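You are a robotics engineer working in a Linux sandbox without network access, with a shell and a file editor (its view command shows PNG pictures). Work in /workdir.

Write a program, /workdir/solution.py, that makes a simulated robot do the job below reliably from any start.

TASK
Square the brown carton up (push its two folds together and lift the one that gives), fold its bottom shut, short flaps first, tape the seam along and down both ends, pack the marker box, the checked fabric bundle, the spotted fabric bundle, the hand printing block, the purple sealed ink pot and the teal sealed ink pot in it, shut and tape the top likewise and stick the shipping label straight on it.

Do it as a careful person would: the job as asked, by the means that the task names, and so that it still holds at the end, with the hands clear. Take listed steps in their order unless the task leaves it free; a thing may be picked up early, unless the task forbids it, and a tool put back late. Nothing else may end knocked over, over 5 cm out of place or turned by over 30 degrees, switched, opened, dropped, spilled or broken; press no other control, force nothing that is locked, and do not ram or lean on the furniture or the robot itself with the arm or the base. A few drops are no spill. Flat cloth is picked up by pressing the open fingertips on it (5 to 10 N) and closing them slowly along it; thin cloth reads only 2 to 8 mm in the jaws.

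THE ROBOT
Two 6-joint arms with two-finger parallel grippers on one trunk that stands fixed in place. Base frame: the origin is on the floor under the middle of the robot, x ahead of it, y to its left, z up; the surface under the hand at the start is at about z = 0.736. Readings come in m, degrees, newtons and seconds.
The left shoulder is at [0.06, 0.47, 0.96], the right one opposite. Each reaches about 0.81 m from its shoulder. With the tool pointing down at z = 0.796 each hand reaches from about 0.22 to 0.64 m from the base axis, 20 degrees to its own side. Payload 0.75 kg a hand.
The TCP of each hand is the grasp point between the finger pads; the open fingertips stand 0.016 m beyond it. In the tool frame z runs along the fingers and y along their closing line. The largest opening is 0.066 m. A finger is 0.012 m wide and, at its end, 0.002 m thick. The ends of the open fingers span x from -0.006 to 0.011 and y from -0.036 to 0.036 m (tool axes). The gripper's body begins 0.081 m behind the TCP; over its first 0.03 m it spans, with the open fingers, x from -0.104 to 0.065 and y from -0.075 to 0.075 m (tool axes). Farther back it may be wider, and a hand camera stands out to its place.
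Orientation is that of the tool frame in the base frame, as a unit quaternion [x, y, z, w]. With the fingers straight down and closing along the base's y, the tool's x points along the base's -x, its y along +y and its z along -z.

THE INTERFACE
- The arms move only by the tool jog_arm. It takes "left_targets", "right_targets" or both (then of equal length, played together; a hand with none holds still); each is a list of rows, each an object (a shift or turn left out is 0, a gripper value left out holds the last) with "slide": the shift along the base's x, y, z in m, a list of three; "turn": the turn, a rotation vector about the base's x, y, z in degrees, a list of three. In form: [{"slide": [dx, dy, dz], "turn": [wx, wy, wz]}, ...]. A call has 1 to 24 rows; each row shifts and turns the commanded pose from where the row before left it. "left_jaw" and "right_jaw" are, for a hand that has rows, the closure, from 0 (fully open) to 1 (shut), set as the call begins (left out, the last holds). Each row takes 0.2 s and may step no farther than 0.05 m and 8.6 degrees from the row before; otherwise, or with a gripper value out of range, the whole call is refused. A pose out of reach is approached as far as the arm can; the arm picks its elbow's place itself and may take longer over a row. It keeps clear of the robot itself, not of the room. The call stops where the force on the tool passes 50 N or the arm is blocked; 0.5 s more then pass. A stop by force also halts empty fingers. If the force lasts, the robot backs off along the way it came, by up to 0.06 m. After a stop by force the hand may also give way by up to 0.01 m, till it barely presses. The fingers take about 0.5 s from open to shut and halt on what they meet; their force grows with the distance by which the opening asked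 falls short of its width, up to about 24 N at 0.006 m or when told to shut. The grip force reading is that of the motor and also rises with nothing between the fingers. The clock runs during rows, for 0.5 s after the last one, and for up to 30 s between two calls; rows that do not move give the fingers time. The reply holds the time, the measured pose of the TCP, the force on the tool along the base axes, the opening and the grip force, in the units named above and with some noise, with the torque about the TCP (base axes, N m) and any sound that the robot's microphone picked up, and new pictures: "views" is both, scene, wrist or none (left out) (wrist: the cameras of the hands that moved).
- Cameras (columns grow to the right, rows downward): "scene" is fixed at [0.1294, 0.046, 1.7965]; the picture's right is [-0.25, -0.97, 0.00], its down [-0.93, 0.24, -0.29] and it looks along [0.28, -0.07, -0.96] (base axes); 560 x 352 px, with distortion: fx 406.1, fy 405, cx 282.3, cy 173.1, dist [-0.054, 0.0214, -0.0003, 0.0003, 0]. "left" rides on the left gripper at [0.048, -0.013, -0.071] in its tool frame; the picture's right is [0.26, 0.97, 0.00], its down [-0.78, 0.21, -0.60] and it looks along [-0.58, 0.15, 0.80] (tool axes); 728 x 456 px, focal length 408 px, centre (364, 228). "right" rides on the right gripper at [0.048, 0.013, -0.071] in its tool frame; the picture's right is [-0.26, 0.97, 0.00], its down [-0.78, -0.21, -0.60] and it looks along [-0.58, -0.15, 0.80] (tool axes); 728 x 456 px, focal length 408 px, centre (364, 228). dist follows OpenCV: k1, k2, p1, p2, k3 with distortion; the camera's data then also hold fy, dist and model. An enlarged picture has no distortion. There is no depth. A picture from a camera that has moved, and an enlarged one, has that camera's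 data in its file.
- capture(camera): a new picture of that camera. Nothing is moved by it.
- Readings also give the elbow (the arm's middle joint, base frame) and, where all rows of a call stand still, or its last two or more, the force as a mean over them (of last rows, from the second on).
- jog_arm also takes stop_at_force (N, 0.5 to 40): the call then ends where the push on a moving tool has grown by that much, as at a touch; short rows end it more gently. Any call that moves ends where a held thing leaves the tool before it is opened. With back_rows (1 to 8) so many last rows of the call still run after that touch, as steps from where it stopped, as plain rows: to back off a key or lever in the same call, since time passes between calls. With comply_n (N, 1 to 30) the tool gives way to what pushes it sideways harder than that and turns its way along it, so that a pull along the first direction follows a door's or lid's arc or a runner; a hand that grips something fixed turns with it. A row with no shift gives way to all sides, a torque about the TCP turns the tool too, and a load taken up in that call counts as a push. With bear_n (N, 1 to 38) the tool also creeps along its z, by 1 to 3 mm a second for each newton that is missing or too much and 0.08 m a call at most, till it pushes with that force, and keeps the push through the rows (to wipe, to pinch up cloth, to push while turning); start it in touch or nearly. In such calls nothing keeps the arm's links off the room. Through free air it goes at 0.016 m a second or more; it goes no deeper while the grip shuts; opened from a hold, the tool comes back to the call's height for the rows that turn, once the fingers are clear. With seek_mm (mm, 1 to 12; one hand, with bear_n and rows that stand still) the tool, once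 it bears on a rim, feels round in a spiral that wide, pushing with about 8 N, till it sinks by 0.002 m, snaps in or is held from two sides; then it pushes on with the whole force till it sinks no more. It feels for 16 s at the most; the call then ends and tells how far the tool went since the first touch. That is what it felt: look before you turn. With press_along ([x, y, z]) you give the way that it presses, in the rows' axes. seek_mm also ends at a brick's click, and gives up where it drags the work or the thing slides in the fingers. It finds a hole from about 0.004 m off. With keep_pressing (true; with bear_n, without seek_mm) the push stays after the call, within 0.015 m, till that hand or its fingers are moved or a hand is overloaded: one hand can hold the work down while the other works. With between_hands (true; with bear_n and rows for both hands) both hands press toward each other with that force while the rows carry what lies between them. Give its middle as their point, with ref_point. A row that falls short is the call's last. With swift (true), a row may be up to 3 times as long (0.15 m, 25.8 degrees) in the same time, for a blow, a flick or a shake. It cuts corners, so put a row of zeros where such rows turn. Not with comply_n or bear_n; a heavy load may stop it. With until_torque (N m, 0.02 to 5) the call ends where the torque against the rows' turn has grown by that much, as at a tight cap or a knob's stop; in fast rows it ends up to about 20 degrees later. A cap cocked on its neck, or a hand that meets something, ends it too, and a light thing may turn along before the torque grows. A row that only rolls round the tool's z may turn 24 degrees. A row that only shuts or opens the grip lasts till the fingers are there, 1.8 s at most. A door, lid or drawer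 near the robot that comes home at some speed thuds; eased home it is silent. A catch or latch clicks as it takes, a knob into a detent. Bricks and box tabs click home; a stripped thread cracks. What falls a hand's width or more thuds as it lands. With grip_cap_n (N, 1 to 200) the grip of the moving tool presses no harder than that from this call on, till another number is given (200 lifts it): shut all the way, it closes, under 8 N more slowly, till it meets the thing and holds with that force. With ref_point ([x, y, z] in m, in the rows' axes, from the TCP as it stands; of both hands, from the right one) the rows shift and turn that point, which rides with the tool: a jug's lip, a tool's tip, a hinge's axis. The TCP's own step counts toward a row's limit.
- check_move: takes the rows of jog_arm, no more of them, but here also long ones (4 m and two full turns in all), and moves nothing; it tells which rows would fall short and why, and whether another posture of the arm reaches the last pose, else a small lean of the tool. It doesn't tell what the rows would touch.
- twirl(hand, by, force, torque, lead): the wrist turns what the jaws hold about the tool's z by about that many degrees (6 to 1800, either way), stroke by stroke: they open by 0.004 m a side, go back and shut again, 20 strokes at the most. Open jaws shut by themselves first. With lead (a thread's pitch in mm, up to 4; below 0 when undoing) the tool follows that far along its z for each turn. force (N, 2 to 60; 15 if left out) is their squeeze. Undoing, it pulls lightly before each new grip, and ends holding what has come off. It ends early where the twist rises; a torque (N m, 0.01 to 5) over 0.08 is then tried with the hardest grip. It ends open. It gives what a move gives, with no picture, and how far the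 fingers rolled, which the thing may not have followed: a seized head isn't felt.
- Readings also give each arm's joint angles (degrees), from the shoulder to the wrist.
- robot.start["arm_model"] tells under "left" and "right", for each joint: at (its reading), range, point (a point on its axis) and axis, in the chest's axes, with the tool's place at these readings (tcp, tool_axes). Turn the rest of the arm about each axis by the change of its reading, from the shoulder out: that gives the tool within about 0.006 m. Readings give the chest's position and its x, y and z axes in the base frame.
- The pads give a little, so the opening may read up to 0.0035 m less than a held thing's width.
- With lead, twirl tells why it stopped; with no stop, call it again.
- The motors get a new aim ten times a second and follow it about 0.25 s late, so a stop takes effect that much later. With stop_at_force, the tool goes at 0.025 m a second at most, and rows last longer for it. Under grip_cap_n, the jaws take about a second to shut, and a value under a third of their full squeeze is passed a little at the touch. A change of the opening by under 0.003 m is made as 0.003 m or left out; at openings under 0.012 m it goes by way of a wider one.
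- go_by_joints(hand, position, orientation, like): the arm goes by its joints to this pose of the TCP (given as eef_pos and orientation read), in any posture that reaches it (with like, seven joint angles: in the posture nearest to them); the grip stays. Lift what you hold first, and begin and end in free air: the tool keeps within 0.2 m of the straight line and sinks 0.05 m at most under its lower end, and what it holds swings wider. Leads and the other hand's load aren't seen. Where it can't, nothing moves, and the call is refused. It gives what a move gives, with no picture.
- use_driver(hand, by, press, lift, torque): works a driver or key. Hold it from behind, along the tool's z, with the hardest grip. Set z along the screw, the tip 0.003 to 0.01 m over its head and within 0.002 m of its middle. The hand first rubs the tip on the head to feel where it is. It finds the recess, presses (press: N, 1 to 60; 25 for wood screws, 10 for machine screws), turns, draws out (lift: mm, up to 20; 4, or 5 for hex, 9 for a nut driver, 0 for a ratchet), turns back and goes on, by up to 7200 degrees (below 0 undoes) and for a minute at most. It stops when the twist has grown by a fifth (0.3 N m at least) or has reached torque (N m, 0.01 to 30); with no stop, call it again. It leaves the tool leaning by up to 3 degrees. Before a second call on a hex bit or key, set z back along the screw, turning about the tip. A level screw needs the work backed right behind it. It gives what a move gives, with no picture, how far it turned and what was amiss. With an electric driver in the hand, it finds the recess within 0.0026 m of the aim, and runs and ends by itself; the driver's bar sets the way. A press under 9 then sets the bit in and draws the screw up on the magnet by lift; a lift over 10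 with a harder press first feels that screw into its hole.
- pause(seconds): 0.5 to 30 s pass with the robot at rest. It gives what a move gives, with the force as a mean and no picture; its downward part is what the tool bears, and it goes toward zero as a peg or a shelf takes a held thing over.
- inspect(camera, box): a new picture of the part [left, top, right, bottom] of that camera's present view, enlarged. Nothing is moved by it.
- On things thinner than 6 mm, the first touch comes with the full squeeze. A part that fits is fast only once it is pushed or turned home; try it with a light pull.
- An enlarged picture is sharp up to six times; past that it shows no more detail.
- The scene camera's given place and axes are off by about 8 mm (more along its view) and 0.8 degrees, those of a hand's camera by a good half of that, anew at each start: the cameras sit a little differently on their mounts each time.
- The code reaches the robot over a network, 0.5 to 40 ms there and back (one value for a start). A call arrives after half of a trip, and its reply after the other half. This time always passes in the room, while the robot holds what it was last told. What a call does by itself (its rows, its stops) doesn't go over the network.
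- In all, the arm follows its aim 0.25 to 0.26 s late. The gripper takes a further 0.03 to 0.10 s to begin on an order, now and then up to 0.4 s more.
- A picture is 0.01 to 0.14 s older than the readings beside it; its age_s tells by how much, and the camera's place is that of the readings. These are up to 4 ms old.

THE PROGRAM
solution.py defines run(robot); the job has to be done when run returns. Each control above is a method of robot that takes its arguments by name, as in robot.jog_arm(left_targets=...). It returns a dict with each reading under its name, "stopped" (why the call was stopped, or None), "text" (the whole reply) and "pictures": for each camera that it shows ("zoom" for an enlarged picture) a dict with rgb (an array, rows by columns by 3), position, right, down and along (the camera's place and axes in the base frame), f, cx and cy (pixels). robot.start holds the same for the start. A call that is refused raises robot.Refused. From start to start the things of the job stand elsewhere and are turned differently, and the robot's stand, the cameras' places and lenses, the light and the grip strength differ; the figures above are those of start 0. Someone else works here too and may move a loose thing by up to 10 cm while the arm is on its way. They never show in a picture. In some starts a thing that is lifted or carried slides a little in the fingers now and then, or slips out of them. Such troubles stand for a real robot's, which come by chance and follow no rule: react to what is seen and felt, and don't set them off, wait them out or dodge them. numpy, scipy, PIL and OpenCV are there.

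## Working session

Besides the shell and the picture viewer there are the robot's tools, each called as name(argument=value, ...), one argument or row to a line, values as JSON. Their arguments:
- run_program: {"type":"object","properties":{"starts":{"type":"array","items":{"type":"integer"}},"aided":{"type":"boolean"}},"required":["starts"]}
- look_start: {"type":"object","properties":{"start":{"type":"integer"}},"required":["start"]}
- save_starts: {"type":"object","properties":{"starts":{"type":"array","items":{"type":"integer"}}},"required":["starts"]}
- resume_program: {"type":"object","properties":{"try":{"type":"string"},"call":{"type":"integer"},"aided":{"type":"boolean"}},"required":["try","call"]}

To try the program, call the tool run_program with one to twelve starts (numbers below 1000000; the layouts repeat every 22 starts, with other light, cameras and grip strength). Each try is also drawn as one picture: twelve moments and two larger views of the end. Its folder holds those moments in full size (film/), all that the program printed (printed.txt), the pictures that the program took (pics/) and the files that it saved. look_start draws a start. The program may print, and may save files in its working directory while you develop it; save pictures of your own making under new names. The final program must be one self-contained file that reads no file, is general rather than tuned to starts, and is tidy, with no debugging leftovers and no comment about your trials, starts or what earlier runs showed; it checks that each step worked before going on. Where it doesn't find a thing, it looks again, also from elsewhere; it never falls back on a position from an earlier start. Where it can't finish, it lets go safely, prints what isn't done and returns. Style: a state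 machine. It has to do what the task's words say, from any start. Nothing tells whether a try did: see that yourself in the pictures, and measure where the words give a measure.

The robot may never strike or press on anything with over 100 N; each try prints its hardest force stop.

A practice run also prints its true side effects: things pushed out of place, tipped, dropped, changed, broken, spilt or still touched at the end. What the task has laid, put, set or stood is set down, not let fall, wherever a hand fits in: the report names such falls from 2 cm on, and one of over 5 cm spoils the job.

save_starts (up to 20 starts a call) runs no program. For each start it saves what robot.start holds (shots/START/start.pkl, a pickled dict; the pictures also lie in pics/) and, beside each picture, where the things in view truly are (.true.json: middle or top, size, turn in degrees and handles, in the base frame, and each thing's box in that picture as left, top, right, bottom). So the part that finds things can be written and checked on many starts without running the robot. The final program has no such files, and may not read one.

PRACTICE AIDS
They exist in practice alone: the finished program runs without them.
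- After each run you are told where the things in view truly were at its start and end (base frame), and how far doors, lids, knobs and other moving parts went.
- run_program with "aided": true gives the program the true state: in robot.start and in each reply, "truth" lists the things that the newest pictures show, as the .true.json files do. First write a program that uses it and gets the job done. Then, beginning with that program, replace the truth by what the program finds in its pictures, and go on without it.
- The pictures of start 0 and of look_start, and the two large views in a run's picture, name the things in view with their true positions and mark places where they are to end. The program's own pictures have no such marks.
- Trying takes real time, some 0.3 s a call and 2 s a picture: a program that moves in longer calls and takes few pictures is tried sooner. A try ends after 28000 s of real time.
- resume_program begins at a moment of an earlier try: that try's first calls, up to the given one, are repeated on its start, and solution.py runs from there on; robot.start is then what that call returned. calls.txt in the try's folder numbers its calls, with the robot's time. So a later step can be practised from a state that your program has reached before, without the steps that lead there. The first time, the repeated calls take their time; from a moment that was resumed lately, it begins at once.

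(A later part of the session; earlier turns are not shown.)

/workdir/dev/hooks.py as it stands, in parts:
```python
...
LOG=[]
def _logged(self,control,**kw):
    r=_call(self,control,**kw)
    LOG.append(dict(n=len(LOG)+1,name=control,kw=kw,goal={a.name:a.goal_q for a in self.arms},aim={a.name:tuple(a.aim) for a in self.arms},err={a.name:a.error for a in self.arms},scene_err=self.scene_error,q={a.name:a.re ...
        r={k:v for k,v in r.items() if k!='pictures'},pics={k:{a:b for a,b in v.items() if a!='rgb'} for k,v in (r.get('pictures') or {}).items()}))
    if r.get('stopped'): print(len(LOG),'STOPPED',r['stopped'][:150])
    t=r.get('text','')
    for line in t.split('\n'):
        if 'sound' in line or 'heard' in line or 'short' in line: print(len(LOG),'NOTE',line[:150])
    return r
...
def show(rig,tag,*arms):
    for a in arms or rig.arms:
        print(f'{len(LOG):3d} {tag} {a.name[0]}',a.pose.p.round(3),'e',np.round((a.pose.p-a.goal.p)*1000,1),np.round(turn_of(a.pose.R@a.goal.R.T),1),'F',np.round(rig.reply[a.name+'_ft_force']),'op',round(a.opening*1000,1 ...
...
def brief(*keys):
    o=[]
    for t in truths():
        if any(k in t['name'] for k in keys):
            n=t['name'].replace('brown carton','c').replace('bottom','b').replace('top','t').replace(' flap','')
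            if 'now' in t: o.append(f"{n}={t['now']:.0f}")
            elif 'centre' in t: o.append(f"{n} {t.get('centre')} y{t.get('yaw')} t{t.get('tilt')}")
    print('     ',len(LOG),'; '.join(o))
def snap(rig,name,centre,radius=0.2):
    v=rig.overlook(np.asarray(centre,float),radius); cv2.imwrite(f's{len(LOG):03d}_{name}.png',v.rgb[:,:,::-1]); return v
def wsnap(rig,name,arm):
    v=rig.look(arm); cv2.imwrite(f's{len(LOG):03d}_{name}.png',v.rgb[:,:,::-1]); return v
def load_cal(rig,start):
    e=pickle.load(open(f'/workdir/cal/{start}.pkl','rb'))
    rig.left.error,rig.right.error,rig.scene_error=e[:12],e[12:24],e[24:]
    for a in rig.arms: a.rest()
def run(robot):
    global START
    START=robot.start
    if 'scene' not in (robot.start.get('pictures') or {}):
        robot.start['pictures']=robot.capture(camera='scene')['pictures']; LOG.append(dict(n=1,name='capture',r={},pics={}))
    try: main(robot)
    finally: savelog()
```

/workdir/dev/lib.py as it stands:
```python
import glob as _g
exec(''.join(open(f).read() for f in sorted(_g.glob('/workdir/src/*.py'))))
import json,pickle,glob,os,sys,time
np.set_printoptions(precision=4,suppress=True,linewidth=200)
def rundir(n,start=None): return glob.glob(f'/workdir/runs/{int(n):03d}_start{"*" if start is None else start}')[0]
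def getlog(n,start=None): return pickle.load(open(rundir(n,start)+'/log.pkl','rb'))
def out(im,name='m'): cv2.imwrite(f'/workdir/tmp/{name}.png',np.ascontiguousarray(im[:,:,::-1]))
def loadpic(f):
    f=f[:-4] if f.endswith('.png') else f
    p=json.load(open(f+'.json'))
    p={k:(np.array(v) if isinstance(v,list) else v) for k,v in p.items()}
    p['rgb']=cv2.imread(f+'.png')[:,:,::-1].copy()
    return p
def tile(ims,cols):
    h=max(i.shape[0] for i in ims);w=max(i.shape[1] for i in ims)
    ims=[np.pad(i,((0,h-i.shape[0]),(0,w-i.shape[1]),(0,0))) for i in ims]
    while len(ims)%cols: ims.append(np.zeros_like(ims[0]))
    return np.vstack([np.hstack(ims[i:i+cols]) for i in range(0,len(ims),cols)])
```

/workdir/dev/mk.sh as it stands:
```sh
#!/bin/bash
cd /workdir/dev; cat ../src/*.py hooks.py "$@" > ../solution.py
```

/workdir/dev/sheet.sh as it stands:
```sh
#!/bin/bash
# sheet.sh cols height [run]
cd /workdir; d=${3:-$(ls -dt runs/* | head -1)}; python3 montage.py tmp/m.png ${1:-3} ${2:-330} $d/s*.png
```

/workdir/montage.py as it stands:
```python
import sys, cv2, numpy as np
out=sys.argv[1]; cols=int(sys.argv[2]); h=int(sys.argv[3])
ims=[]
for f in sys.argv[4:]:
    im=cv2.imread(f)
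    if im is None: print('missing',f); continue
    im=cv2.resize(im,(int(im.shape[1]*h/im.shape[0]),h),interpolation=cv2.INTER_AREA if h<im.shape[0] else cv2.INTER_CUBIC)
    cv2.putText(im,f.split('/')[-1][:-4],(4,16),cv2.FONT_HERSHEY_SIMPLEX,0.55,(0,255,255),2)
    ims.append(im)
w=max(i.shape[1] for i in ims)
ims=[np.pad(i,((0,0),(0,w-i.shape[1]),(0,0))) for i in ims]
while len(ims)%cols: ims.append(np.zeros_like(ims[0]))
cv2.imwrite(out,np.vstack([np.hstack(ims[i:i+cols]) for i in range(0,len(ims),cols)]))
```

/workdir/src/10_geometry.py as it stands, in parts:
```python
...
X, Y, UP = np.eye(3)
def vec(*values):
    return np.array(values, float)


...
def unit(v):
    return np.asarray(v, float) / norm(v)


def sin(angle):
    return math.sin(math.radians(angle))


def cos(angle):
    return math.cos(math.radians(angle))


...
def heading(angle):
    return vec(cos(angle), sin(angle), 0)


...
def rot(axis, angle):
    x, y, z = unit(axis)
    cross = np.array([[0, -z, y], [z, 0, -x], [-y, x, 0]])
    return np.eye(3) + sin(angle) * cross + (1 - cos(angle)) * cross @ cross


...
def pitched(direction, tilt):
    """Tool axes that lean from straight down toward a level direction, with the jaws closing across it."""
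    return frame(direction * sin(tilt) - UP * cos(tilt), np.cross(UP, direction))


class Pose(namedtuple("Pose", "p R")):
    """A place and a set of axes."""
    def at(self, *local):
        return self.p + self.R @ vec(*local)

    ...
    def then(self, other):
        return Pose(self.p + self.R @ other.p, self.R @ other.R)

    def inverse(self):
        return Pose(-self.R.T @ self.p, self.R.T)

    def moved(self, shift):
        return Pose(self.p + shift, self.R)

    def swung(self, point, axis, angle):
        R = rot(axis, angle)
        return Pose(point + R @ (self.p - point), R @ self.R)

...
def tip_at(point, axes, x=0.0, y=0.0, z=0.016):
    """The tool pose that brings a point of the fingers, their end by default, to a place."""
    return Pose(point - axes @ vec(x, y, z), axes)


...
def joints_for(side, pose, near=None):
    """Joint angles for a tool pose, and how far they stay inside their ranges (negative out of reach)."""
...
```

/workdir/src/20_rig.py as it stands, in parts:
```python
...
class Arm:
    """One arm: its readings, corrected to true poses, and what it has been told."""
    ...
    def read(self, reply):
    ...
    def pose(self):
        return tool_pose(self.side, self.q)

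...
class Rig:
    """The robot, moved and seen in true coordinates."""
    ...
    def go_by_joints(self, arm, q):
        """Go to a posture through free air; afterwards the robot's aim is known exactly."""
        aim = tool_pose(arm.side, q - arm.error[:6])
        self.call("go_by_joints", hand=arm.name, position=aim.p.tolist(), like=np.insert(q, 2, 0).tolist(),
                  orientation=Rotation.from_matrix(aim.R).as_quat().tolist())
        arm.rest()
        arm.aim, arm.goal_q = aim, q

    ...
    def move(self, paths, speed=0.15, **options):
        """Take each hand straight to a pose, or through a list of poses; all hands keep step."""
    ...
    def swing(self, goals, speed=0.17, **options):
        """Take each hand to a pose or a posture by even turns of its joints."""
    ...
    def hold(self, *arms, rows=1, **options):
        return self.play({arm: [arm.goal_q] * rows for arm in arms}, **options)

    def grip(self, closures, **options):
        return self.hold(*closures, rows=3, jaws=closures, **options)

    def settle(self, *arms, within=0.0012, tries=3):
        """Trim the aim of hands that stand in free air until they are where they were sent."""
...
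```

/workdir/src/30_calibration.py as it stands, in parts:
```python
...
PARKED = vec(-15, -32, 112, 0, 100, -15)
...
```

View /workdir/tmp/m.png

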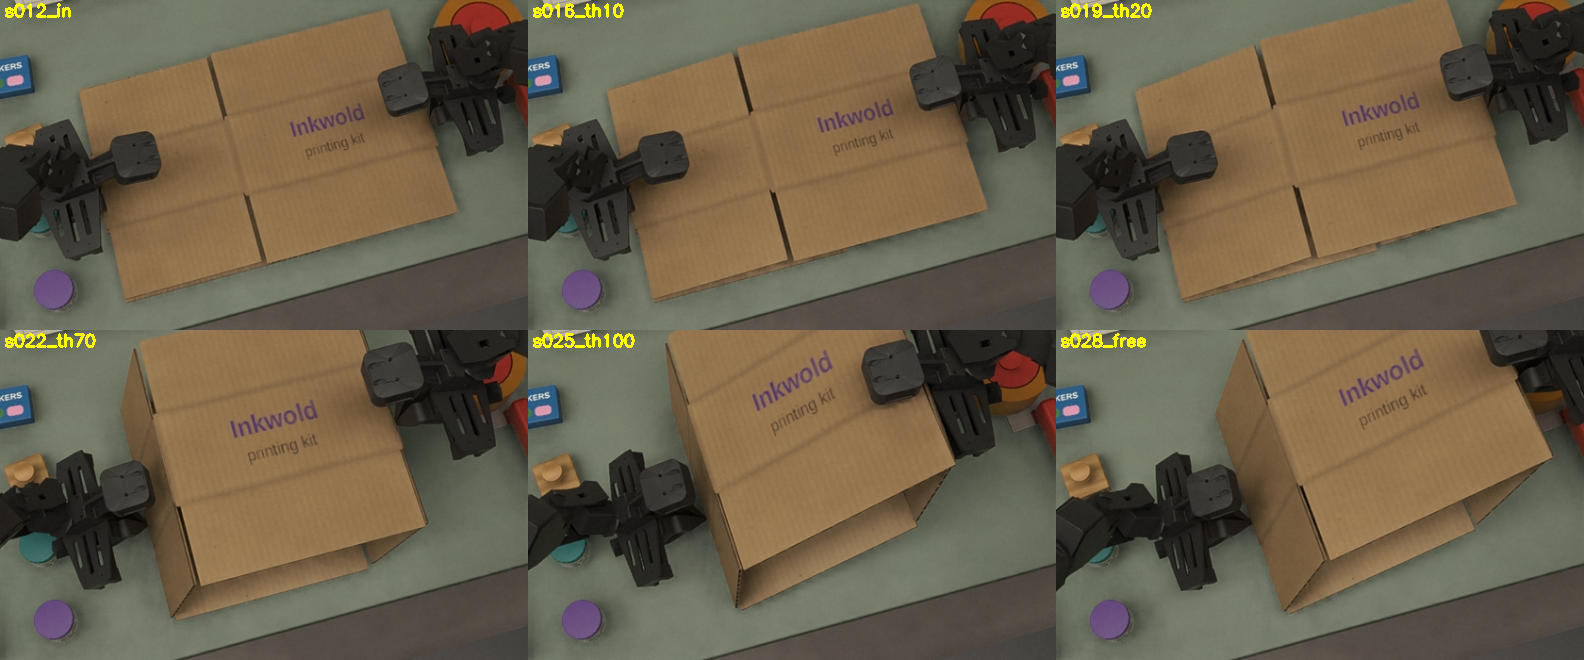

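View /workdir/runs/012_start0/film.png

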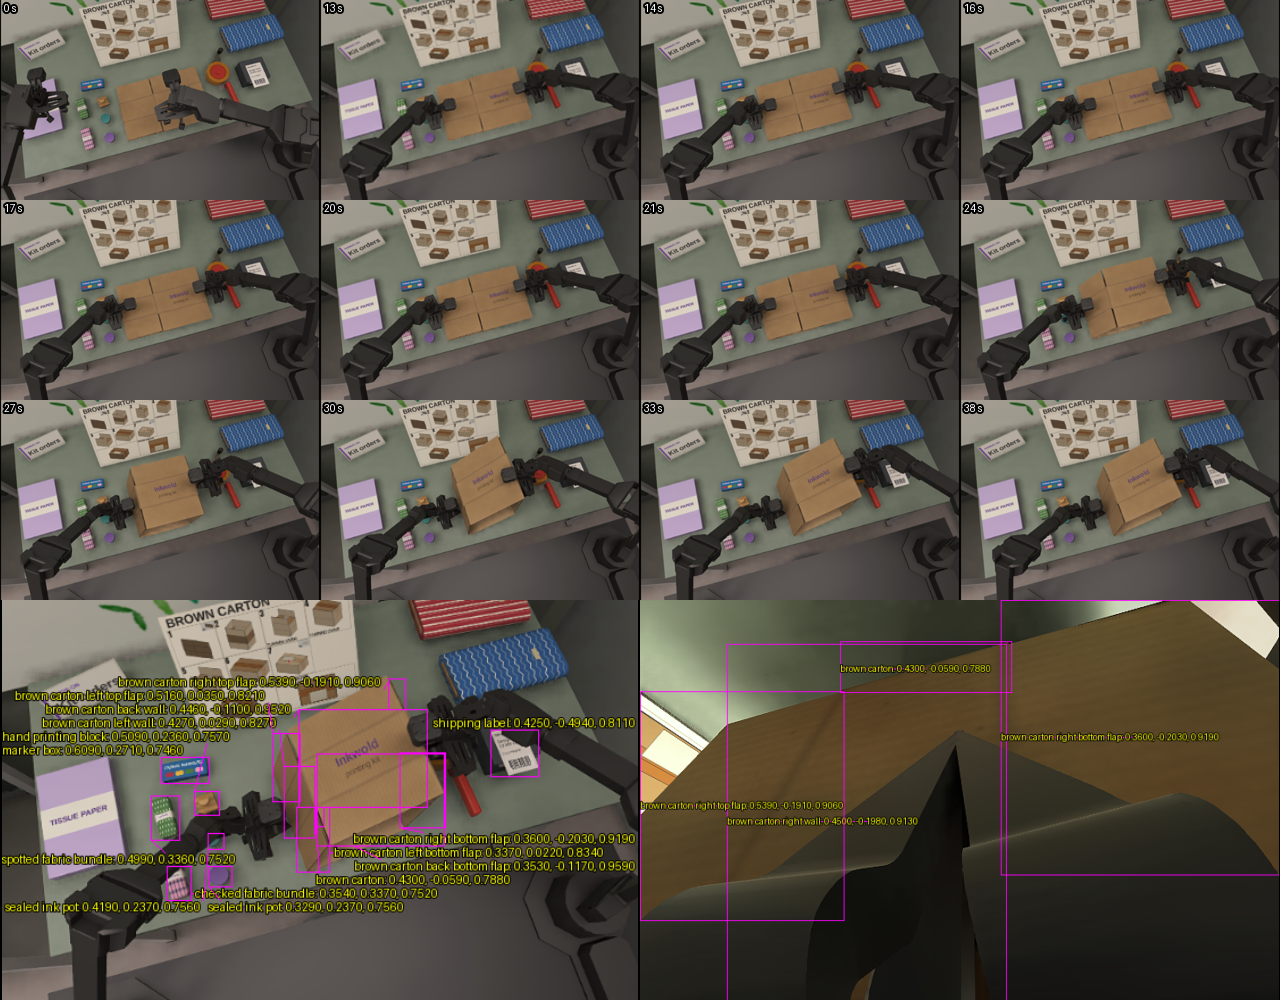

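```bash
cd /workdir; ls tmp | head -50; for r in 004 005 006 007 009; do echo $r; ls runs/${r}_start0/*.png | tr '\n' ' '; ls runs/${r}_start0/pics/*.png | wc -l; done; ls dev; ls runs/002_start8/pics | wc -l; ls runs/003_start8/pics | wc -l
```

```text
grid0.png
grid1.png
m.png
s0.png
004
runs/004_start0/film.png 16
005
runs/005_start0/film.png 15
006
runs/006_start0/film.png 14
007
runs/007_start0/film.png 17
009
runs/009_start0/film.png 39
ana.py
base.py
c1.py
e1.py
e2.py
e3.py
e4.py
e5.py
explore.py
fit.py
hooks.py
k1.py
lib.py
mk.sh
pick_poses.py
s1.py
sfm.py
sheet.sh
t.py
6
24
```

```bash
cd /workdir; cat > dev/g1.py <<'E'

def aim_camera(arm,target,dist,direction,tilt,roll=0):
    R=pitched(direction,tilt)@rot(UP,roll)
    cam=vec(0.048,-0.013*arm.side,-0.071); along=vec(-0.58,0.15*arm.side,0.80); down=vec(-0.78,0.21*arm.side,-0.6)
    d=unit(along-0.3*down)
    return Pose(target-R@(cam+d*dist),R)
def main(robot):
    rig=Rig(robot); load_cal(rig,0); L,R=rig.arms
    for a in rig.arms: rig.go_by_joints(a,PARKED)
    G=vec(0.459,-0.341,0.765); A=heading(4); B=np.cross(UP,A)
    head=G+A*0.11-B*0.03
    snap(rig,'top',head,0.09)
    for k,(h,t,r,d) in enumerate([(4,-10,0,0.2),(4,20,0,0.17),(60,0,0,0.2),(-60,0,0,0.2),(90,10,0,0.19),(-90,10,0,0.19)]):
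        P=aim_camera(R,head,d,heading(h),t,r)
        q,m=joints_for(-1,P); print(k,P.p,m)
        if m<0 or P.p[2]<0.83: continue
        rig.swing({R:P.moved(UP*0.02)}); rig.move({R:P}); v=wsnap(rig,f'w{k}',R)
E
dev/mk.sh g1.py; cd dev; python3 - <<'E'
exec(open('lib.py').read()); exec(open('g1.py').read())
G=vec(0.459,-0.341,0.765); A=heading(4); B=np.cross(UP,A)
head=G+A*0.11-B*0.03
for k,(h,t,r,d) in enumerate([(4,-10,0,0.2),(4,20,0,0.17),(60,0,0,0.2),(-60,0,0,0.2),(90,10,0,0.19),(-90,10,0,0.19)]):
    P=aim_camera(Arm('right',-1),head,d,heading(h),t,r); print(P.p,joints_for(-1,P))
E
```

```text
[ 0.5728 -0.3594  0.8833] (array([11.6636, 47.4053, 50.0379,  1.3282, 92.4686,  7.6057]), 22.594710098853632)
[ 0.5326 -0.3647  0.8455] (array([ 13.9534,  23.5951, 102.7341,  -6.0533,  34.097 ,  14.3826]), 46.40487660228542)
[ 0.5585 -0.3773  0.8819] (array([ 10.5346,  34.8991,  72.5759,   0.    ,  72.525 , -49.4654]), 35.10090759652162)
[ 0.5648 -0.3455  0.8819] (array([13.8515, 37.6193, 67.7213,  0.    , 74.6594, 73.8515]), 32.380694486647755)
[ 0.568  -0.3967  0.8683] (array([  4.3442,  36.5197,  73.0389,  10.6183,  69.9964, -89.2585]), 33.48032748119559)
[ 0.5737 -0.3298  0.8683] (array([ 18.8034,  43.7944,  59.7118,  -9.612 ,  79.8876, 110.7759]), 26.20556904136879)
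```

run_program(
  starts=[0],
)

```text
start 0: the program ran to its end; ended at 36 s after 23 calls; force stops 0; side effects: none; picture: runs/013_start0/film.png
truly, at the start (base frame, m): brown carton middle [0.433, 0.046, 0.738], turned -90.0 degrees; marker box middle [0.609, 0.271, 0.746], turned -94.0 degrees; brown carton inside top [0.388, 0.047, 0.824], turned -90.0 degrees; checked fabric bundle middle [0.354, 0.337, 0.752], turned -85.0 degrees; spotted fabric bundle middle [0.499, 0.336, 0.752], turned -85.0 degrees; hand printing block middle [0.509, 0.236, 0.757], turned -82.0 degrees; sealed ink pot middle [0.329, 0.237, 0.756], turned -70.0 degrees; sealed ink pot middle [0.419, 0.237, 0.756], turned -70.0 degrees; shipping label middle [0.425, -0.494, 0.811], turned -90.0 degrees; brown carton back bottom flap middle [0.338, -0.123, 0.747], turned to 0.0 degrees (shut 90.0, open 0.0); brown carton front bottom flap middle [0.339, 0.047, 0.738], turned to 0.0 degrees (shut 90.0, open 0.0); brown carton left bottom flap middle [0.343, 0.082, 0.744], turned to 0.0 degrees (shut 90.0, open 0.0); brown carton back wall middle [0.432, -0.123, 0.747], turned to 178.0 degrees (shut 90.0, open 0.0); tissue paper pack middle [0.555, 0.531, 0.751], turned -88.0 degrees; brown carton left wall middle [0.433, 0.082, 0.744], turned to 2.0 degrees (shut 90.0, open 0.0); brown carton back top flap middle [0.526, -0.124, 0.747], turned to 0.0 degrees (shut 90.0, open 0.0)
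truly, at the end (base frame, m): brown carton middle [0.433, 0.046, 0.738], turned -90.0 degrees; marker box middle [0.609, 0.271, 0.746], turned -94.0 degrees; brown carton inside top [0.388, 0.047, 0.824], turned -90.0 degrees; checked fabric bundle middle [0.354, 0.337, 0.752], turned -85.0 degrees; spotted fabric bundle middle [0.499, 0.336, 0.752], turned -85.0 degrees; hand printing block middle [0.509, 0.236, 0.757], turned -82.0 degrees; sealed ink pot middle [0.329, 0.237, 0.756], turned -70.0 degrees; sealed ink pot middle [0.419, 0.237, 0.756], turned -70.0 degrees; shipping label middle [0.425, -0.494, 0.811], turned -90.0 degrees; red tape gun middle [0.459, -0.341, 0.765], turned 4.0 degrees; label feeder middle [0.451, -0.494, 0.773], turned -90.0 degrees; brown carton back top flap middle [0.526, -0.124, 0.747], turned to 0.0 degrees (shut 90.0, open 0.0); brown carton back wall middle [0.432, -0.123, 0.747], turned to 178.0 degrees (shut 90.0, open 0.0); zigzag fabric bolt middle [0.67, -0.585, 0.761], turned 2.0 degrees; brown carton back bottom flap middle [0.338, -0.123, 0.747], turned to 0.0 degrees (shut 90.0, open 0.0); striped fabric bolt middle [0.87, -0.566, 0.761], turned -3.0 degrees
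truly, parts that move: brown carton back bottom flap turns from 90 (shut) to 0 (open) degrees: 0 at the start, 0 to 0 on the way, 0 at the end; brown carton front bottom flap turns from 90 (shut) to 0 (open) degrees: 0 at the start, 0 to 0 on the way, 0 at the end; brown carton left bottom flap turns from 90 (shut) to 0 (open) degrees: 0 at the start, 0 to 0 on the way, 0 at the end; brown carton back wall turns from 90 (shut) to 0 (open) degrees: 178 at the start, 178 to 178 on the way, 178 at the end; brown carton left wall turns from 90 (shut) to 0 (open) degrees: 2 at the start, 2 to 2 on the way, 2 at the end; brown carton back top flap turns from 90 (shut) to 0 (open) degrees: 0 at the start, 0 to 0 on the way, 0 at the end; brown carton front top flap turns from 90 (shut) to 0 (open) degrees: 0 at the start, 0 to 0 on the way, 0 at the end; brown carton right top flap turns from 90 (shut) to 0 (open) degrees: -0 at the start, -0 to -0 on the way, -0 at the end
0 [ 0.5728 -0.3594  0.8833] 22.594710098853632
1 [ 0.5326 -0.3647  0.8455] 46.40487660228542
2 [ 0.5585 -0.3773  0.8819] 35.10090759652162
3 [ 0.5648 -0.3455  0.8819] 32.380694486647755
4 [ 0.568  -0.3967  0.8683] 33.48032748119559
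5 [ 0.5737 -0.3298  0.8683] 26.20556904136879
```

```bash
cd /workdir; dev/sheet.sh 3 400
```

```text
(no output)
```

View /workdir/tmp/m.png

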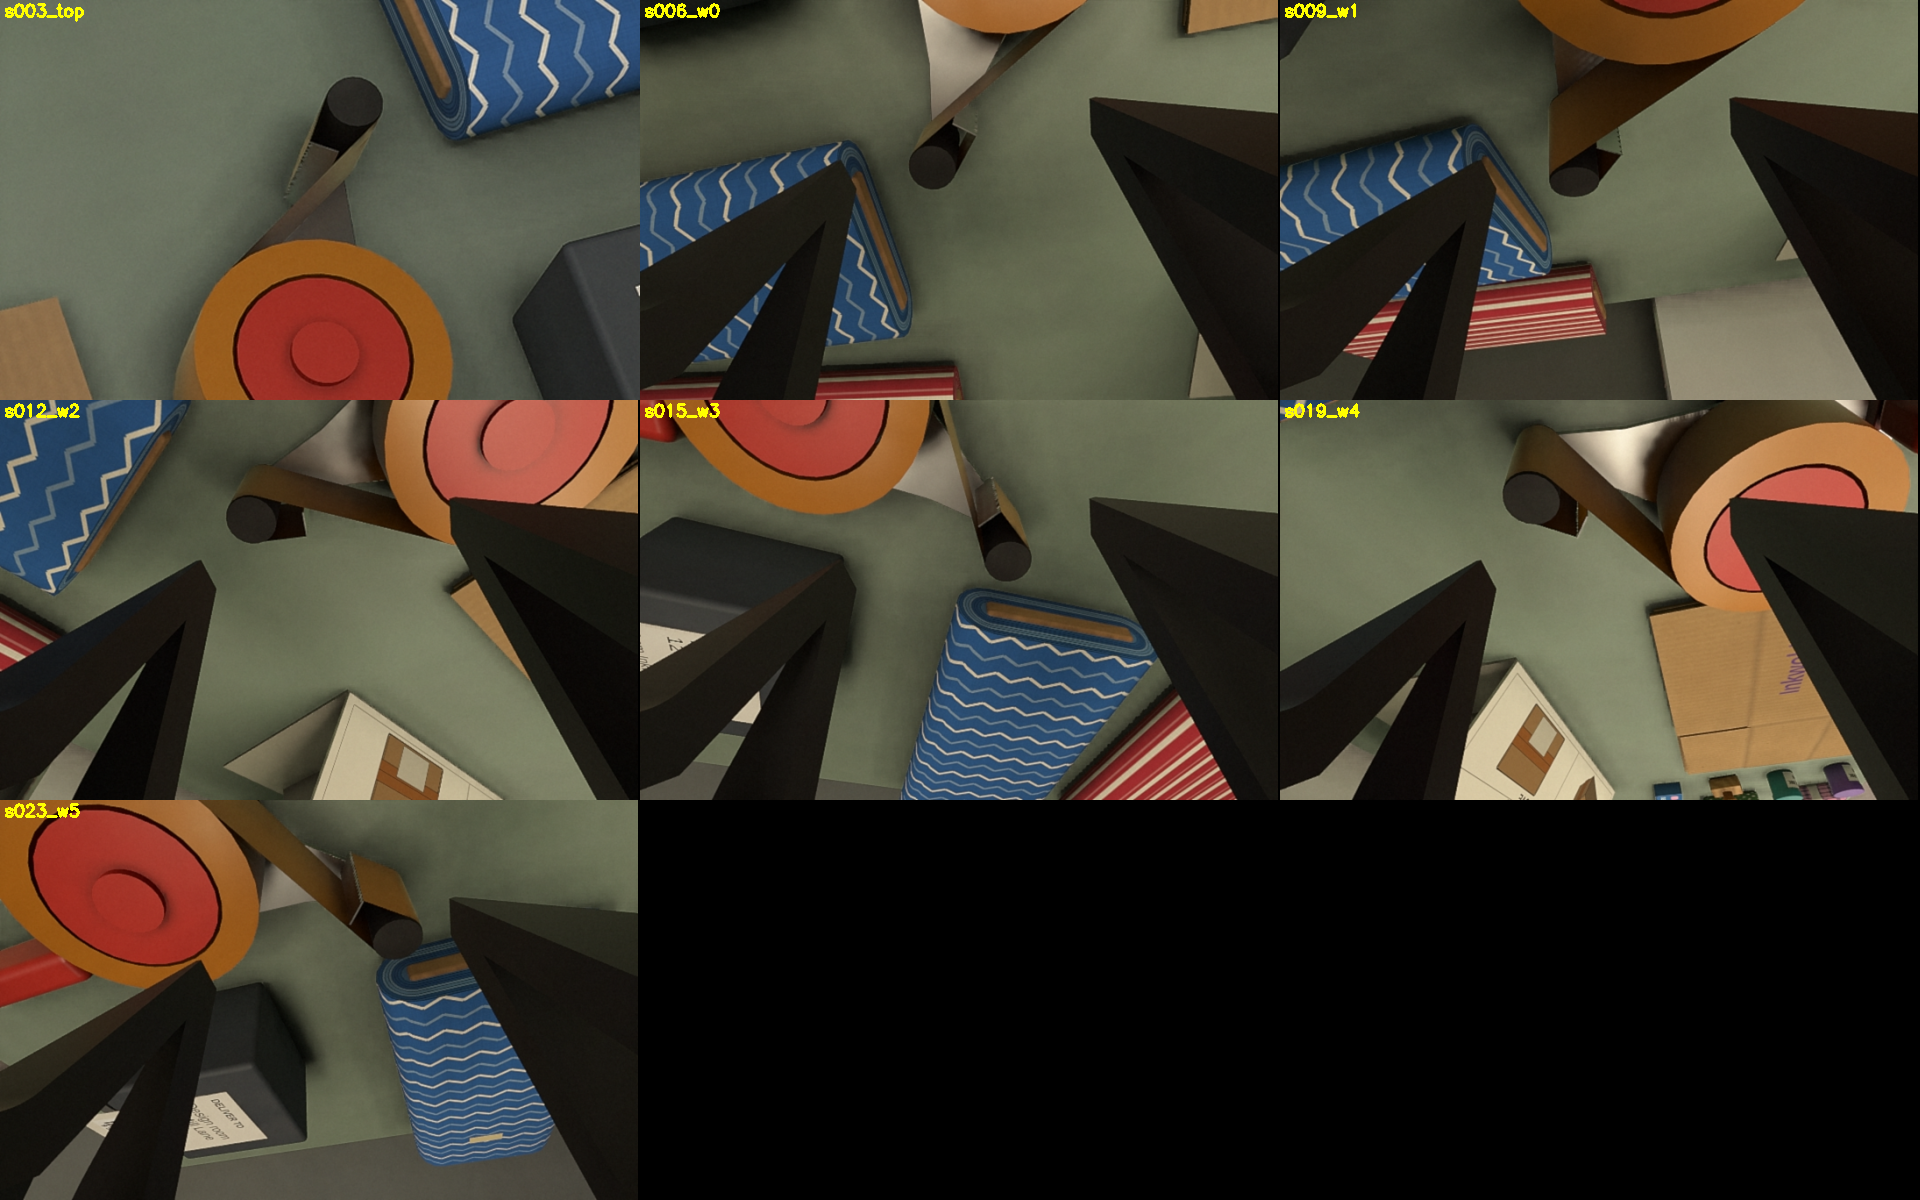

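```bash
cd /workdir; cat > dev/gun.py <<'E'

def gun_lying(centre,yaw):
    R=rot(UP,yaw); return Pose(np.asarray(centre,float)+R@vec(0.1415,-0.0505,0),R)
def gun_upright(roller,travel,lean=0):
    a=-UP*cos(lean)-travel*sin(lean); b=-travel*cos(lean)+UP*sin(lean)
    return Pose(np.asarray(roller,float),np.column_stack([a,b,np.cross(a,b)]))
def gun_grasp(G,tilt=25,a=-0.172):
    return tip_at(G.at(a,0.034,-0.023),pitched(G.R[:,0],tilt),x=0.0025)
def aim_camera(arm,target,dist,direction,tilt,roll=0):
    R=pitched(direction,tilt)@rot(UP,roll)
    cam=vec(0.048,-0.013*arm.side,-0.071); along=vec(-0.58,0.15*arm.side,0.80); down=vec(-0.78,0.21*arm.side,-0.6)
    d=unit(along-0.24*down)
    return Pose(target-R@(cam+d*dist),R)
E
cd dev; python3 - <<'E'
exec(open('lib.py').read()); exec(open('gun.py').read())
G=gun_lying((0.459,-0.341,0.765),4)
for tilt in (10,25,39):
    T=gun_grasp(G,tilt); H=T.inverse().then(G); print(tilt,T.p,joints_for(-1,T),joints_for(-1,T.moved(UP*0.2)))
    for sb in (90,115,137):
      tr=heading(sb)
      for z,cy in ((0.76,-0.08),(0.935,-0.08)):
        for s,dz,lean in ((-0.135,-0.06,0),(0,0,0),(0.135,-0.06,45)):
            P=gun_upright(vec(0.42,cy,z+dz)+tr*s,tr,lean).then(H.inverse())
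            q,m=joints_for(-1,P); 
            if z>0.8: print('   ',sb,s,P.p.round(2),q.round(),round(m))
E
```

```text
10 [ 0.4294 -0.3596  0.7582] (array([ 17.8735,  25.807 , 120.3267,  -5.8155,  24.263 ,  18.9755]), 44.19298477105268) (array([ 17.8735,   1.9201, 108.1526,  -2.7491,  60.2417,  15.0359]), 65.75825202124045)
    90 -0.135 [ 0.43 -0.25  1.05] [  52.   -4.  131. -106.   54.  -51.] 47
    90 0 [ 0.43 -0.11  1.11] [ 64.  10. 100. -89.  63. -73.] 60
    90 0.135 [0.43 0.15 1.02] [  75.   71.   12.  -82.   83. -144.] -69
    115 -0.135 [ 0.5  -0.23  1.05] [  31.    0.  126. -167.   27.  -11.] 8
    115 0 [ 0.44 -0.11  1.11] [  54.    2.  111. -110.   31.  -62.] 65
    115 0.135 [0.33 0.13 1.02] [  82.   47.   58.  -90.   63. -122.] 23
    137 -0.135 [ 0.55 -0.19  1.05] [ 21.  13. 109. 126.  32.  44.] 49
    137 0 [ 0.45 -0.1   1.11] [ 42.   1. 112. 158.  14.  21.] 17
    137 0.135 [0.25 0.08 1.02] [  84.   24.   99. -112.   49.  -97.] 46
25 [ 0.4252 -0.3599  0.7576] (array([ 20.3446,  23.4948, 131.8553, -85.4744,   6.8518, 100.3264]), 46.144734730764725) (array([ 20.3446,  -6.1416, 121.0078, -10.3414,  41.4923,  22.6676]), 56.992190841680326)
    90 -0.135 [ 0.43 -0.25  1.05] [ 50.  -8. 123. -79.  45. -78.] 55
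    90 0 [ 0.43 -0.11  1.11] [ 62.   9.  91. -67.  61. -93.] 61
    90 0.135 [0.43 0.16 1.02] [  75.   69.   12.  -73.   96. -146.] -115
    115 -0.135 [ 0.5  -0.23  1.05] [ 31.  -2. 117. -88.   5. -90.] 61
    115 0 [ 0.44 -0.11  1.11] [  53.    1.  101.  -60.   29. -111.] 64
    115 0.135 [0.33 0.14 1.02] [  82.   61.   24.  -71.   78. -148.] 4
    137 -0.135 [ 0.55 -0.19  1.05] [ 22.  11. 101.  76.  23.  95.] 59
    137 0 [ 0.45 -0.1   1.11] [ 42.   1. 101.  19.  14. 159.] 16
    137 0.135 [0.25 0.09 1.02] [  87.   27.   86.  -84.   54. -122.] 43
39 [ 0.4216 -0.3602  0.756 ] (array([  23.1636,   26.1831,  140.1763, -152.355 ,   26.4383,  169.9868]), 5.013199513731109) (array([ 23.1636, -11.3192, 132.3696, -29.9056,  24.4786,  42.7439]), 45.63042285849488)
    90 -0.135 [ 0.43 -0.25  1.06] [  46.   -8.  114.  -51.   46. -106.] 64
    90 0 [ 0.43 -0.11  1.12] [  59.   11.   80.  -47.   66. -110.] 59
    90 0.135 [0.43 0.16 1.03] [  73.   67.   12.  -66.  107. -147.] -158
    115 -0.135 [ 0.5  -0.23  1.06] [  30.   -1.  106.  -10.   24. -167.] 8
    115 0 [ 0.44 -0.11  1.12] [  51.    5.   88.  -30.   43. -141.] 34
    115 0.135 [0.33 0.14 1.03] [  82.   65.   12.  -64.   93. -156.] -44
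    137 -0.135 [ 0.55 -0.19  1.06] [ 24.  13.  89.  33.  35. 137.] 38
    137 0 [ 0.45 -0.1   1.12] [ 42.   5.  87.   6.  37. 172.] 3
    137 0.135 [0.25 0.09 1.03] [  88.   33.   69.  -66.   67. -139.] 36
```

```bash
cd /workdir; cat > dev/g2.py <<'E'

def main(robot):
    rig=Rig(robot); load_cal(rig,0); L,R=rig.arms
    for a in rig.arms: rig.go_by_joints(a,PARKED)
    G=gun_lying((0.459,-0.341,0.765),4)
    T=gun_grasp(G,12,-0.178); H=T.inverse().then(G)
    rig.swing({R:T.moved(UP*0.1)},jaws={R:0.35}); rig.move({R:T.moved(UP*0.04)}); rig.settle(R); rig.move({R:T},speed=0.05)
    rig.grip({R:1}); show(rig,'grip',R); wsnap(rig,'grip',R)
    rig.move({R:T.moved(UP*0.05)},speed=0.05); show(rig,'lift',R); wsnap(rig,'lift',R); brief('gun')
    rig.move({R:T.moved(UP*0.3)},speed=0.1); wsnap(rig,'lift',R); snap(rig,'up',R.pose.p); brief('gun')
    U=gun_upright(vec(0.43,-0.15,0.83),Y).then(H.inverse())
    q,m=joints_for(-1,U); print(q,m)
    rig.swing({R:q},speed=0.1); rig.settle(R); show(rig,'upright',R); wsnap(rig,'upright',R); snap(rig,'upr',R.pose.p); brief('gun')
    for k,(h,t) in enumerate(((-70,75),(-110,70))):
        P=aim_camera(L,vec(0.43,-0.15,0.87),0.4,heading(h),t); print(P.p,joints_for(1,P))
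        rig.swing({L:P}); wsnap(rig,'left',L); brief('gun')
E
dev/mk.sh gun.py g2.py; cd dev;  python3 - <<'E'
exec(open('lib.py').read()); exec(open('gun.py').read())
for k,(h,t) in enumerate(((-70,75),(-110,70),(-70,50),(-100,50))):
    P=aim_camera(Arm('left',1),vec(0.43,-0.15,0.87),0.4,heading(h),t); print(P.p,joints_for(1,P))
E
```

```text
[0.2985 0.1359 0.8454] (array([  41.5376,   28.4861,  144.8754,  150.4972,   69.1912, -176.6211]), -1.6210927034439635)
[0.5134 0.1544 0.8728] (array([  15.0583,   53.2584,   66.7999,   70.2262,   84.1888, -119.9165]), 16.74157719853845)
[0.305  0.1181 0.9802] (array([ 47.2164,  -6.1556, 127.5109,  58.5534,  20.3481, -71.9957]), 50.48912239970939)
[0.4558 0.1446 0.9802] (array([ 22.473 ,  23.5885,  86.3539,  53.7808,  67.9901, -98.1088]), 46.41154497953086)
```

```bash
cd /workdir; sed -i 's/((-70,75),(-110,70))/((-110,70),(-70,50))/' dev/g2.py; dev/mk.sh gun.py g2.py
```

```text
(no output)
```

run_program(
  starts=[0],
  aided=true,
)

```text
start 0: the program ran to its end; ended at 37 s after 25 calls; force stops 0; side effects: kit gun is still touched; picture: runs/014_start0/film.png
truly, at the start (base frame, m): brown carton middle [0.433, 0.046, 0.738], turned -90.0 degrees; marker box middle [0.609, 0.271, 0.746], turned -94.0 degrees; brown carton inside top [0.388, 0.047, 0.824], turned -90.0 degrees; checked fabric bundle middle [0.354, 0.337, 0.752], turned -85.0 degrees; spotted fabric bundle middle [0.499, 0.336, 0.752], turned -85.0 degrees; hand printing block middle [0.509, 0.236, 0.757], turned -82.0 degrees; sealed ink pot middle [0.329, 0.237, 0.756], turned -70.0 degrees; sealed ink pot middle [0.419, 0.237, 0.756], turned -70.0 degrees; shipping label middle [0.425, -0.494, 0.811], turned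 -90.0 degrees; brown carton back bottom flap middle [0.338, -0.123, 0.747], turned to 0.0 degrees (shut 90.0, open 0.0); brown carton front bottom flap middle [0.339, 0.047, 0.738], turned to 0.0 degrees (shut 90.0, open 0.0); brown carton left bottom flap middle [0.343, 0.082, 0.744], turned to 0.0 degrees (shut 90.0, open 0.0); brown carton back wall middle [0.432, -0.123, 0.747], turned to 178.0 degrees (shut 90.0, open 0.0); tissue paper pack middle [0.555, 0.531, 0.751], turned -88.0 degrees; brown carton left wall middle [0.433, 0.082, 0.744], turned to 2.0 degrees (shut 90.0, open 0.0); brown carton back top flap middle [0.526, -0.124, 0.747], turned to 0.0 degrees (shut 90.0, open 0.0)
truly, at the end (base frame, m): marker box middle [0.609, 0.271, 0.746], turned -94.0 degrees; brown carton inside top [0.388, 0.047, 0.824], turned -90.0 degrees; checked fabric bundle middle [0.354, 0.337, 0.752], turned -85.0 degrees; spotted fabric bundle middle [0.499, 0.336, 0.752], turned -85.0 degrees; hand printing block middle [0.509, 0.236, 0.757], turned -82.0 degrees; shipping label middle [0.425, -0.494, 0.811], turned -90.0 degrees; red tape gun middle [0.436, -0.2, 0.973], turned 4.0 degrees; brown carton left bottom flap middle [0.343, 0.082, 0.744], turned to 0.0 degrees (shut 90.0, open 0.0); brown carton front bottom flap middle [0.339, 0.047, 0.738], turned to 0.0 degrees (shut 90.0, open 0.0); brown carton back wall middle [0.432, -0.123, 0.747], turned to 178.0 degrees (shut 90.0, open 0.0); brown carton left wall middle [0.433, 0.082, 0.744], turned to 2.0 degrees (shut 90.0, open 0.0); brown carton back top flap middle [0.526, -0.124, 0.747], turned to 0.0 degrees (shut 90.0, open 0.0); brown carton back bottom flap middle [0.338, -0.123, 0.747], turned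 to 0.0 degrees (shut 90.0, open 0.0); brown carton left top flap middle [0.523, 0.081, 0.744], turned to 0.0 degrees (shut 90.0, open 0.0); brown carton front top flap middle [0.527, 0.046, 0.738], turned to 0.0 degrees (shut 90.0, open 0.0); label feeder middle [0.451, -0.494, 0.773], turned -90.0 degrees
truly, parts that move: brown carton back bottom flap turns from 90 (shut) to 0 (open) degrees: 0 at the start, 0 to 0 on the way, 0 at the end; brown carton front bottom flap turns from 90 (shut) to 0 (open) degrees: 0 at the start, 0 to 0 on the way, 0 at the end; brown carton left bottom flap turns from 90 (shut) to 0 (open) degrees: 0 at the start, 0 to 0 on the way, 0 at the end; brown carton back wall turns from 90 (shut) to 0 (open) degrees: 178 at the start, 178 to 178 on the way, 178 at the end; brown carton left wall turns from 90 (shut) to 0 (open) degrees: 2 at the start, 2 to 2 on the way, 2 at the end; brown carton back top flap turns from 90 (shut) to 0 (open) degrees: 0 at the start, 0 to 0 on the way, 0 at the end; brown carton front top flap turns from 90 (shut) to 0 (open) degrees: 0 at the start, 0 to 0 on the way, 0 at the end; brown carton right wall turns from 90 (shut) to 0 (open) degrees: 2 at the start, 2 to 2 on the way, 2 at the end
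  7 grip r [ 0.422 -0.36   0.758] e [-0.7 -0.2 -0.4] [ 0.  -0.1 -0.2] F [2. 2. 6.] op 21.9
  9 lift r [ 0.418 -0.363  0.803] e [-4.8 -3.2 -5.6] [-0.6  0.9  0.4] F [  0.   1. -14.] op 21.9
      10 red tape gun [0.457, -0.341, 0.806] y5.0 t5
      13 red tape gun [0.461, -0.34, 1.053] y4.0 t5
[  57.601     9.8855  120.6168 -102.4476   57.7543  -49.3843] 57.38316979572849
 18 upright r [ 0.436 -0.184  1.009] e [-0.4 -0.1 -0.2] [ 0.3  0.2 -0.4] F [  2.   1. -13.] op 21.9
      20 red tape gun [0.436, -0.2, 0.973] y4.0 t94
[0.5134 0.1544 0.8728] (array([  15.0583,   53.2584,   66.7999,   70.2262,   84.1888, -119.9165]), 16.74157719853845)
      23 red tape gun [0.436, -0.2, 0.973] y4.0 t94
[0.305  0.1181 0.9802] (array([ 47.2164,  -6.1556, 127.5109,  58.5534,  20.3481, -71.9957]), 50.48912239970939)
      25 red tape gun [0.436, -0.2, 0.973] y4.0 t94
```

```bash
cd /workdir; dev/sheet.sh 3 380
```

```text
(no output)
```

View /workdir/tmp/m.png

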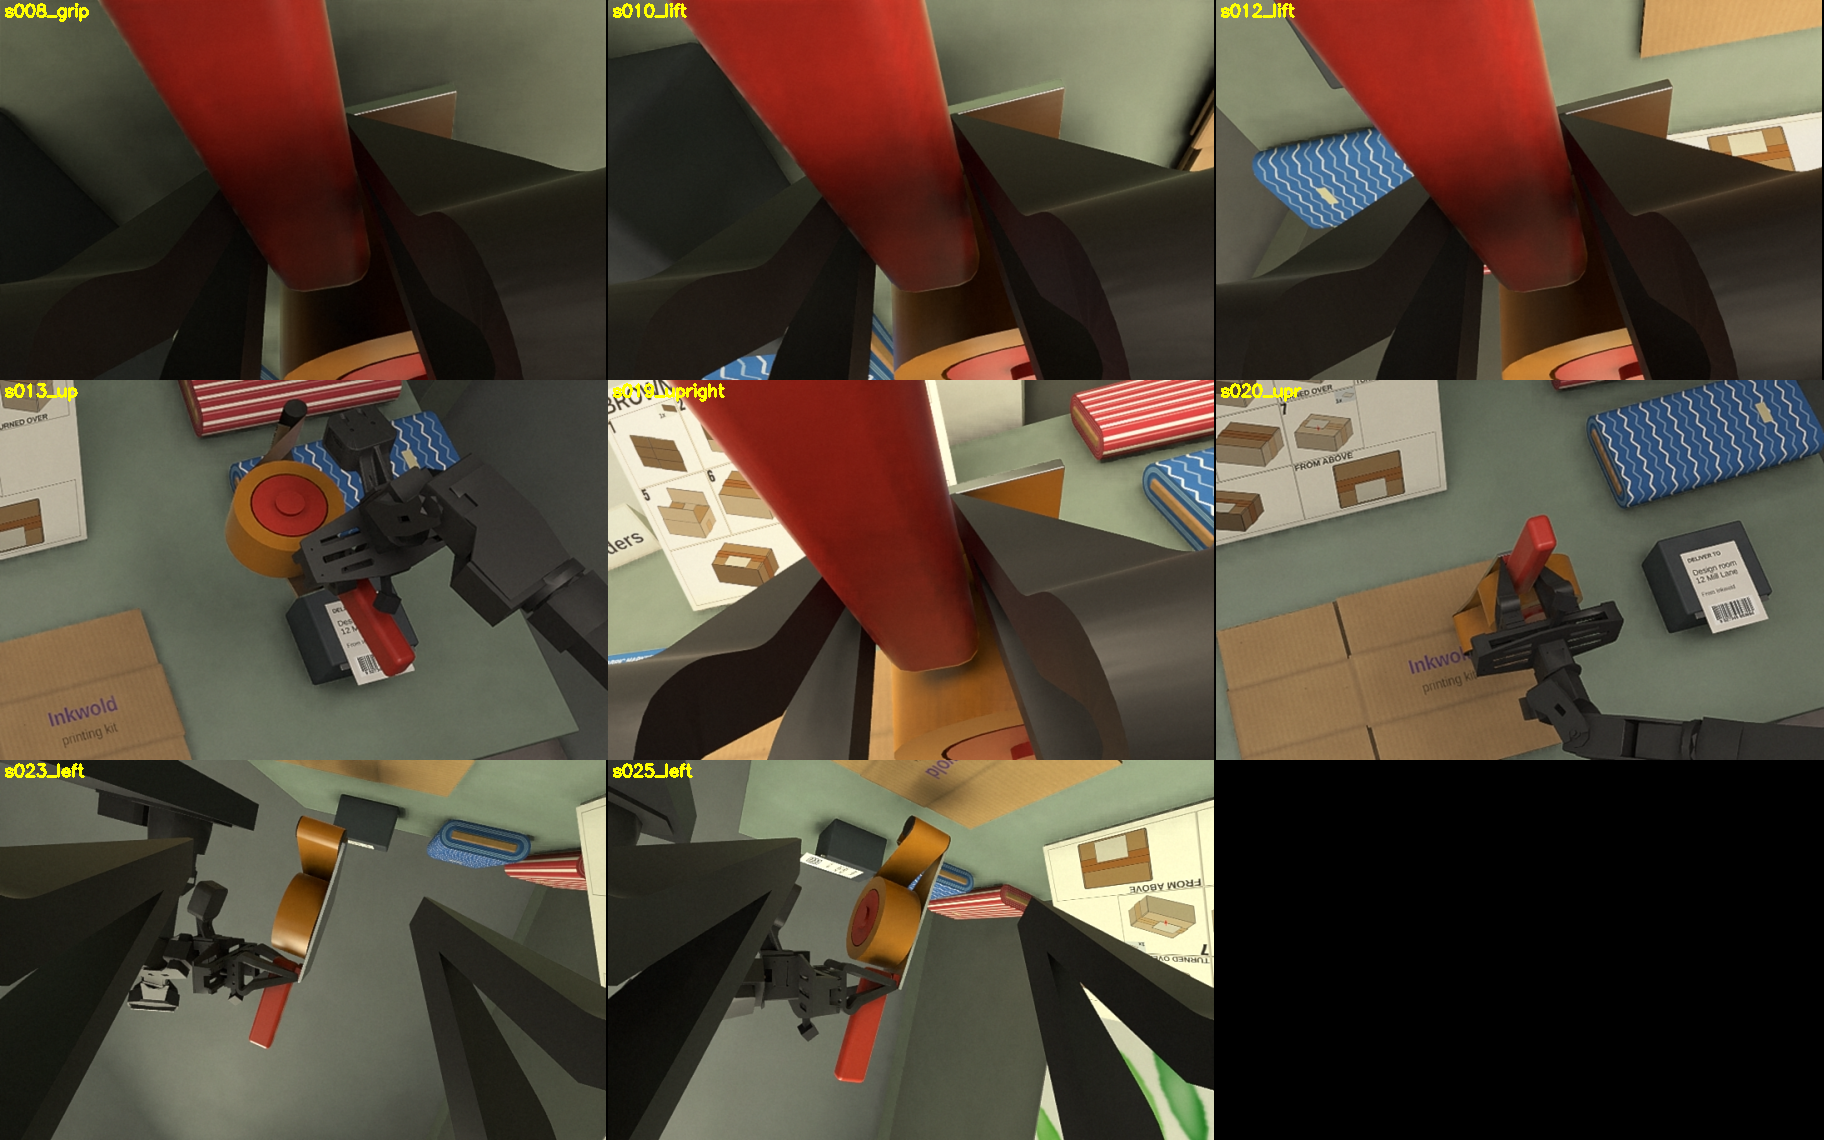

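```bash
cd /workdir; tail -5 runs/014_start0/calls.txt; python3 - <<'E'
s=open('dev/hooks.py').read()
s=s.replace("def run(robot):",'''def restore(rig,run,n):
    import glob
    log=pickle.load(open(glob.glob(f'/workdir/runs/{run:03d}_*/log.pkl')[0],'rb'))
    extra=LOG[:]; LOG[:]=log[:n]+extra
    e=[x for x in log[:n] if 'aim' in x][-1]
    for a in rig.arms:
        a.error=e['err'][a.name]; a.aim=Pose(*e['aim'][a.name]); a.goal_q=e['goal'][a.name]
        if 'more' in e: a.trim,a.driven,a.push=e['more'][a.name]
    rig.scene_error=e['scene_err']
def run(robot):''')
s=s.replace("scene_err=self.scene_error,","scene_err=self.scene_error,more={a.name:(a.trim.copy(),a.driven.copy(),a.push.copy()) for a in self.arms},")
s=s.replace("""    if 'scene' not in (robot.start.get('pictures') or {}):
        robot.start['pictures']=robot.capture(camera='scene')['pictures']; LOG.append(dict(n=1,name='capture',r={},pics={}))
""","""    if 'scene' not in (robot.start.get('pictures') or {}) or 'left_eef_pos' not in robot.start:
        r=robot.pause(seconds=0.5); LOG.append(dict(n=1,name='pause',r={},pics={}))
        r['pictures']=robot.capture(camera='scene')['pictures']; LOG.append(dict(n=1,name='capture',r={},pics={}))
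        robot.start.update(r)
""")
open('dev/hooks.py','w').write(s)
E
cat > dev/g3.py <<'E'

def main(robot):
    rig=Rig(robot); restore(rig,14,25); L,R=rig.arms
    G=gun_lying((0.459,-0.341,0.765),4)
    T=gun_grasp(G,12,-0.178); H=T.inverse().then(G.swung(T.p,G.R[:,1],4))
    def tool(y,z,lean=0): return gun_upright(vec(0.43,y,z),Y,lean).then(H.inverse())
    P=aim_camera(L,vec(0.43,-0.12,0.76),0.3,heading(-60),50); print(P.p,joints_for(1,P))
    rig.swing({L:P})
    rig.move({R:tool(-0.2,0.775)},speed=0.08); rig.settle(R); wsnap(rig,'above',L); brief('gun')
    rig.move({R:tool(-0.2,0.761)},speed=0.02); show(rig,'touch',R)
    R.push=-UP*6; rig.hold(R); show(rig,'press',R); wsnap(rig,'press',L); brief('gun')
    rig.move({R:tool(-0.16,0.761)},speed=0.04); show(rig,'drag',R); wsnap(rig,'drag',L); brief('gun','brown carton left w')
    rig.move({R:tool(-0.08,0.761)},speed=0.04); show(rig,'drag',R); wsnap(rig,'drag',L); snap(rig,'drag',vec(0.43,-0.15,0.75),0.12); brief('gun')
    R.push=np.zeros(3)
    rig.move({R:tool(-0.08,0.78)},speed=0.04); show(rig,'lift',R); wsnap(rig,'lift',L); brief('gun')
    rig.move({R:tool(-0.08,0.82)},speed=0.04); show(rig,'lift',R); wsnap(rig,'lift',L); brief('gun')
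    rig.move({R:tool(-0.04,0.84)},speed=0.04); show(rig,'lift',R); wsnap(rig,'lift',L); snap(rig,'end',vec(0.43,-0.15,0.75),0.12); brief('gun')
E
dev/mk.sh gun.py g3.py; cd dev;  python3 - <<'E'
exec(open('lib.py').read()); exec(open('gun.py').read())
P=aim_camera(Arm('left',1),vec(0.43,-0.12,0.76),0.3,heading(-60),50); print(P.p,joints_for(1,P))
E
```

```text
21 30.9 s jog_arm
22 34.0 s jog_arm
23 34.0 s capture
24 36.6 s jog_arm
25 36.6 s capture
[0.3162 0.0449 0.8405] (array([  58.441 ,   22.5693,  122.2401,  175.3344,   14.846 , -176.4918]), -1.4917545105530792)
```

```bash
cd /workdir; sed -i 's/0.3,heading(-60),50/0.3,heading(-100),45/' dev/g3.py; dev/mk.sh gun.py g3.py; cd dev;  python3 - <<'E'
exec(open('lib.py').read()); exec(open('gun.py').read())
P=aim_camera(Arm('left',1),vec(0.43,-0.12,0.76),0.3,heading(-100),45); print(P.p,joints_for(1,P))
E
```

```text
[0.4475 0.0718 0.8576] (array([  32.1712,   38.2361,   83.9362,   55.1216,   52.9593, -100.8783]), 31.763866691228067)
```

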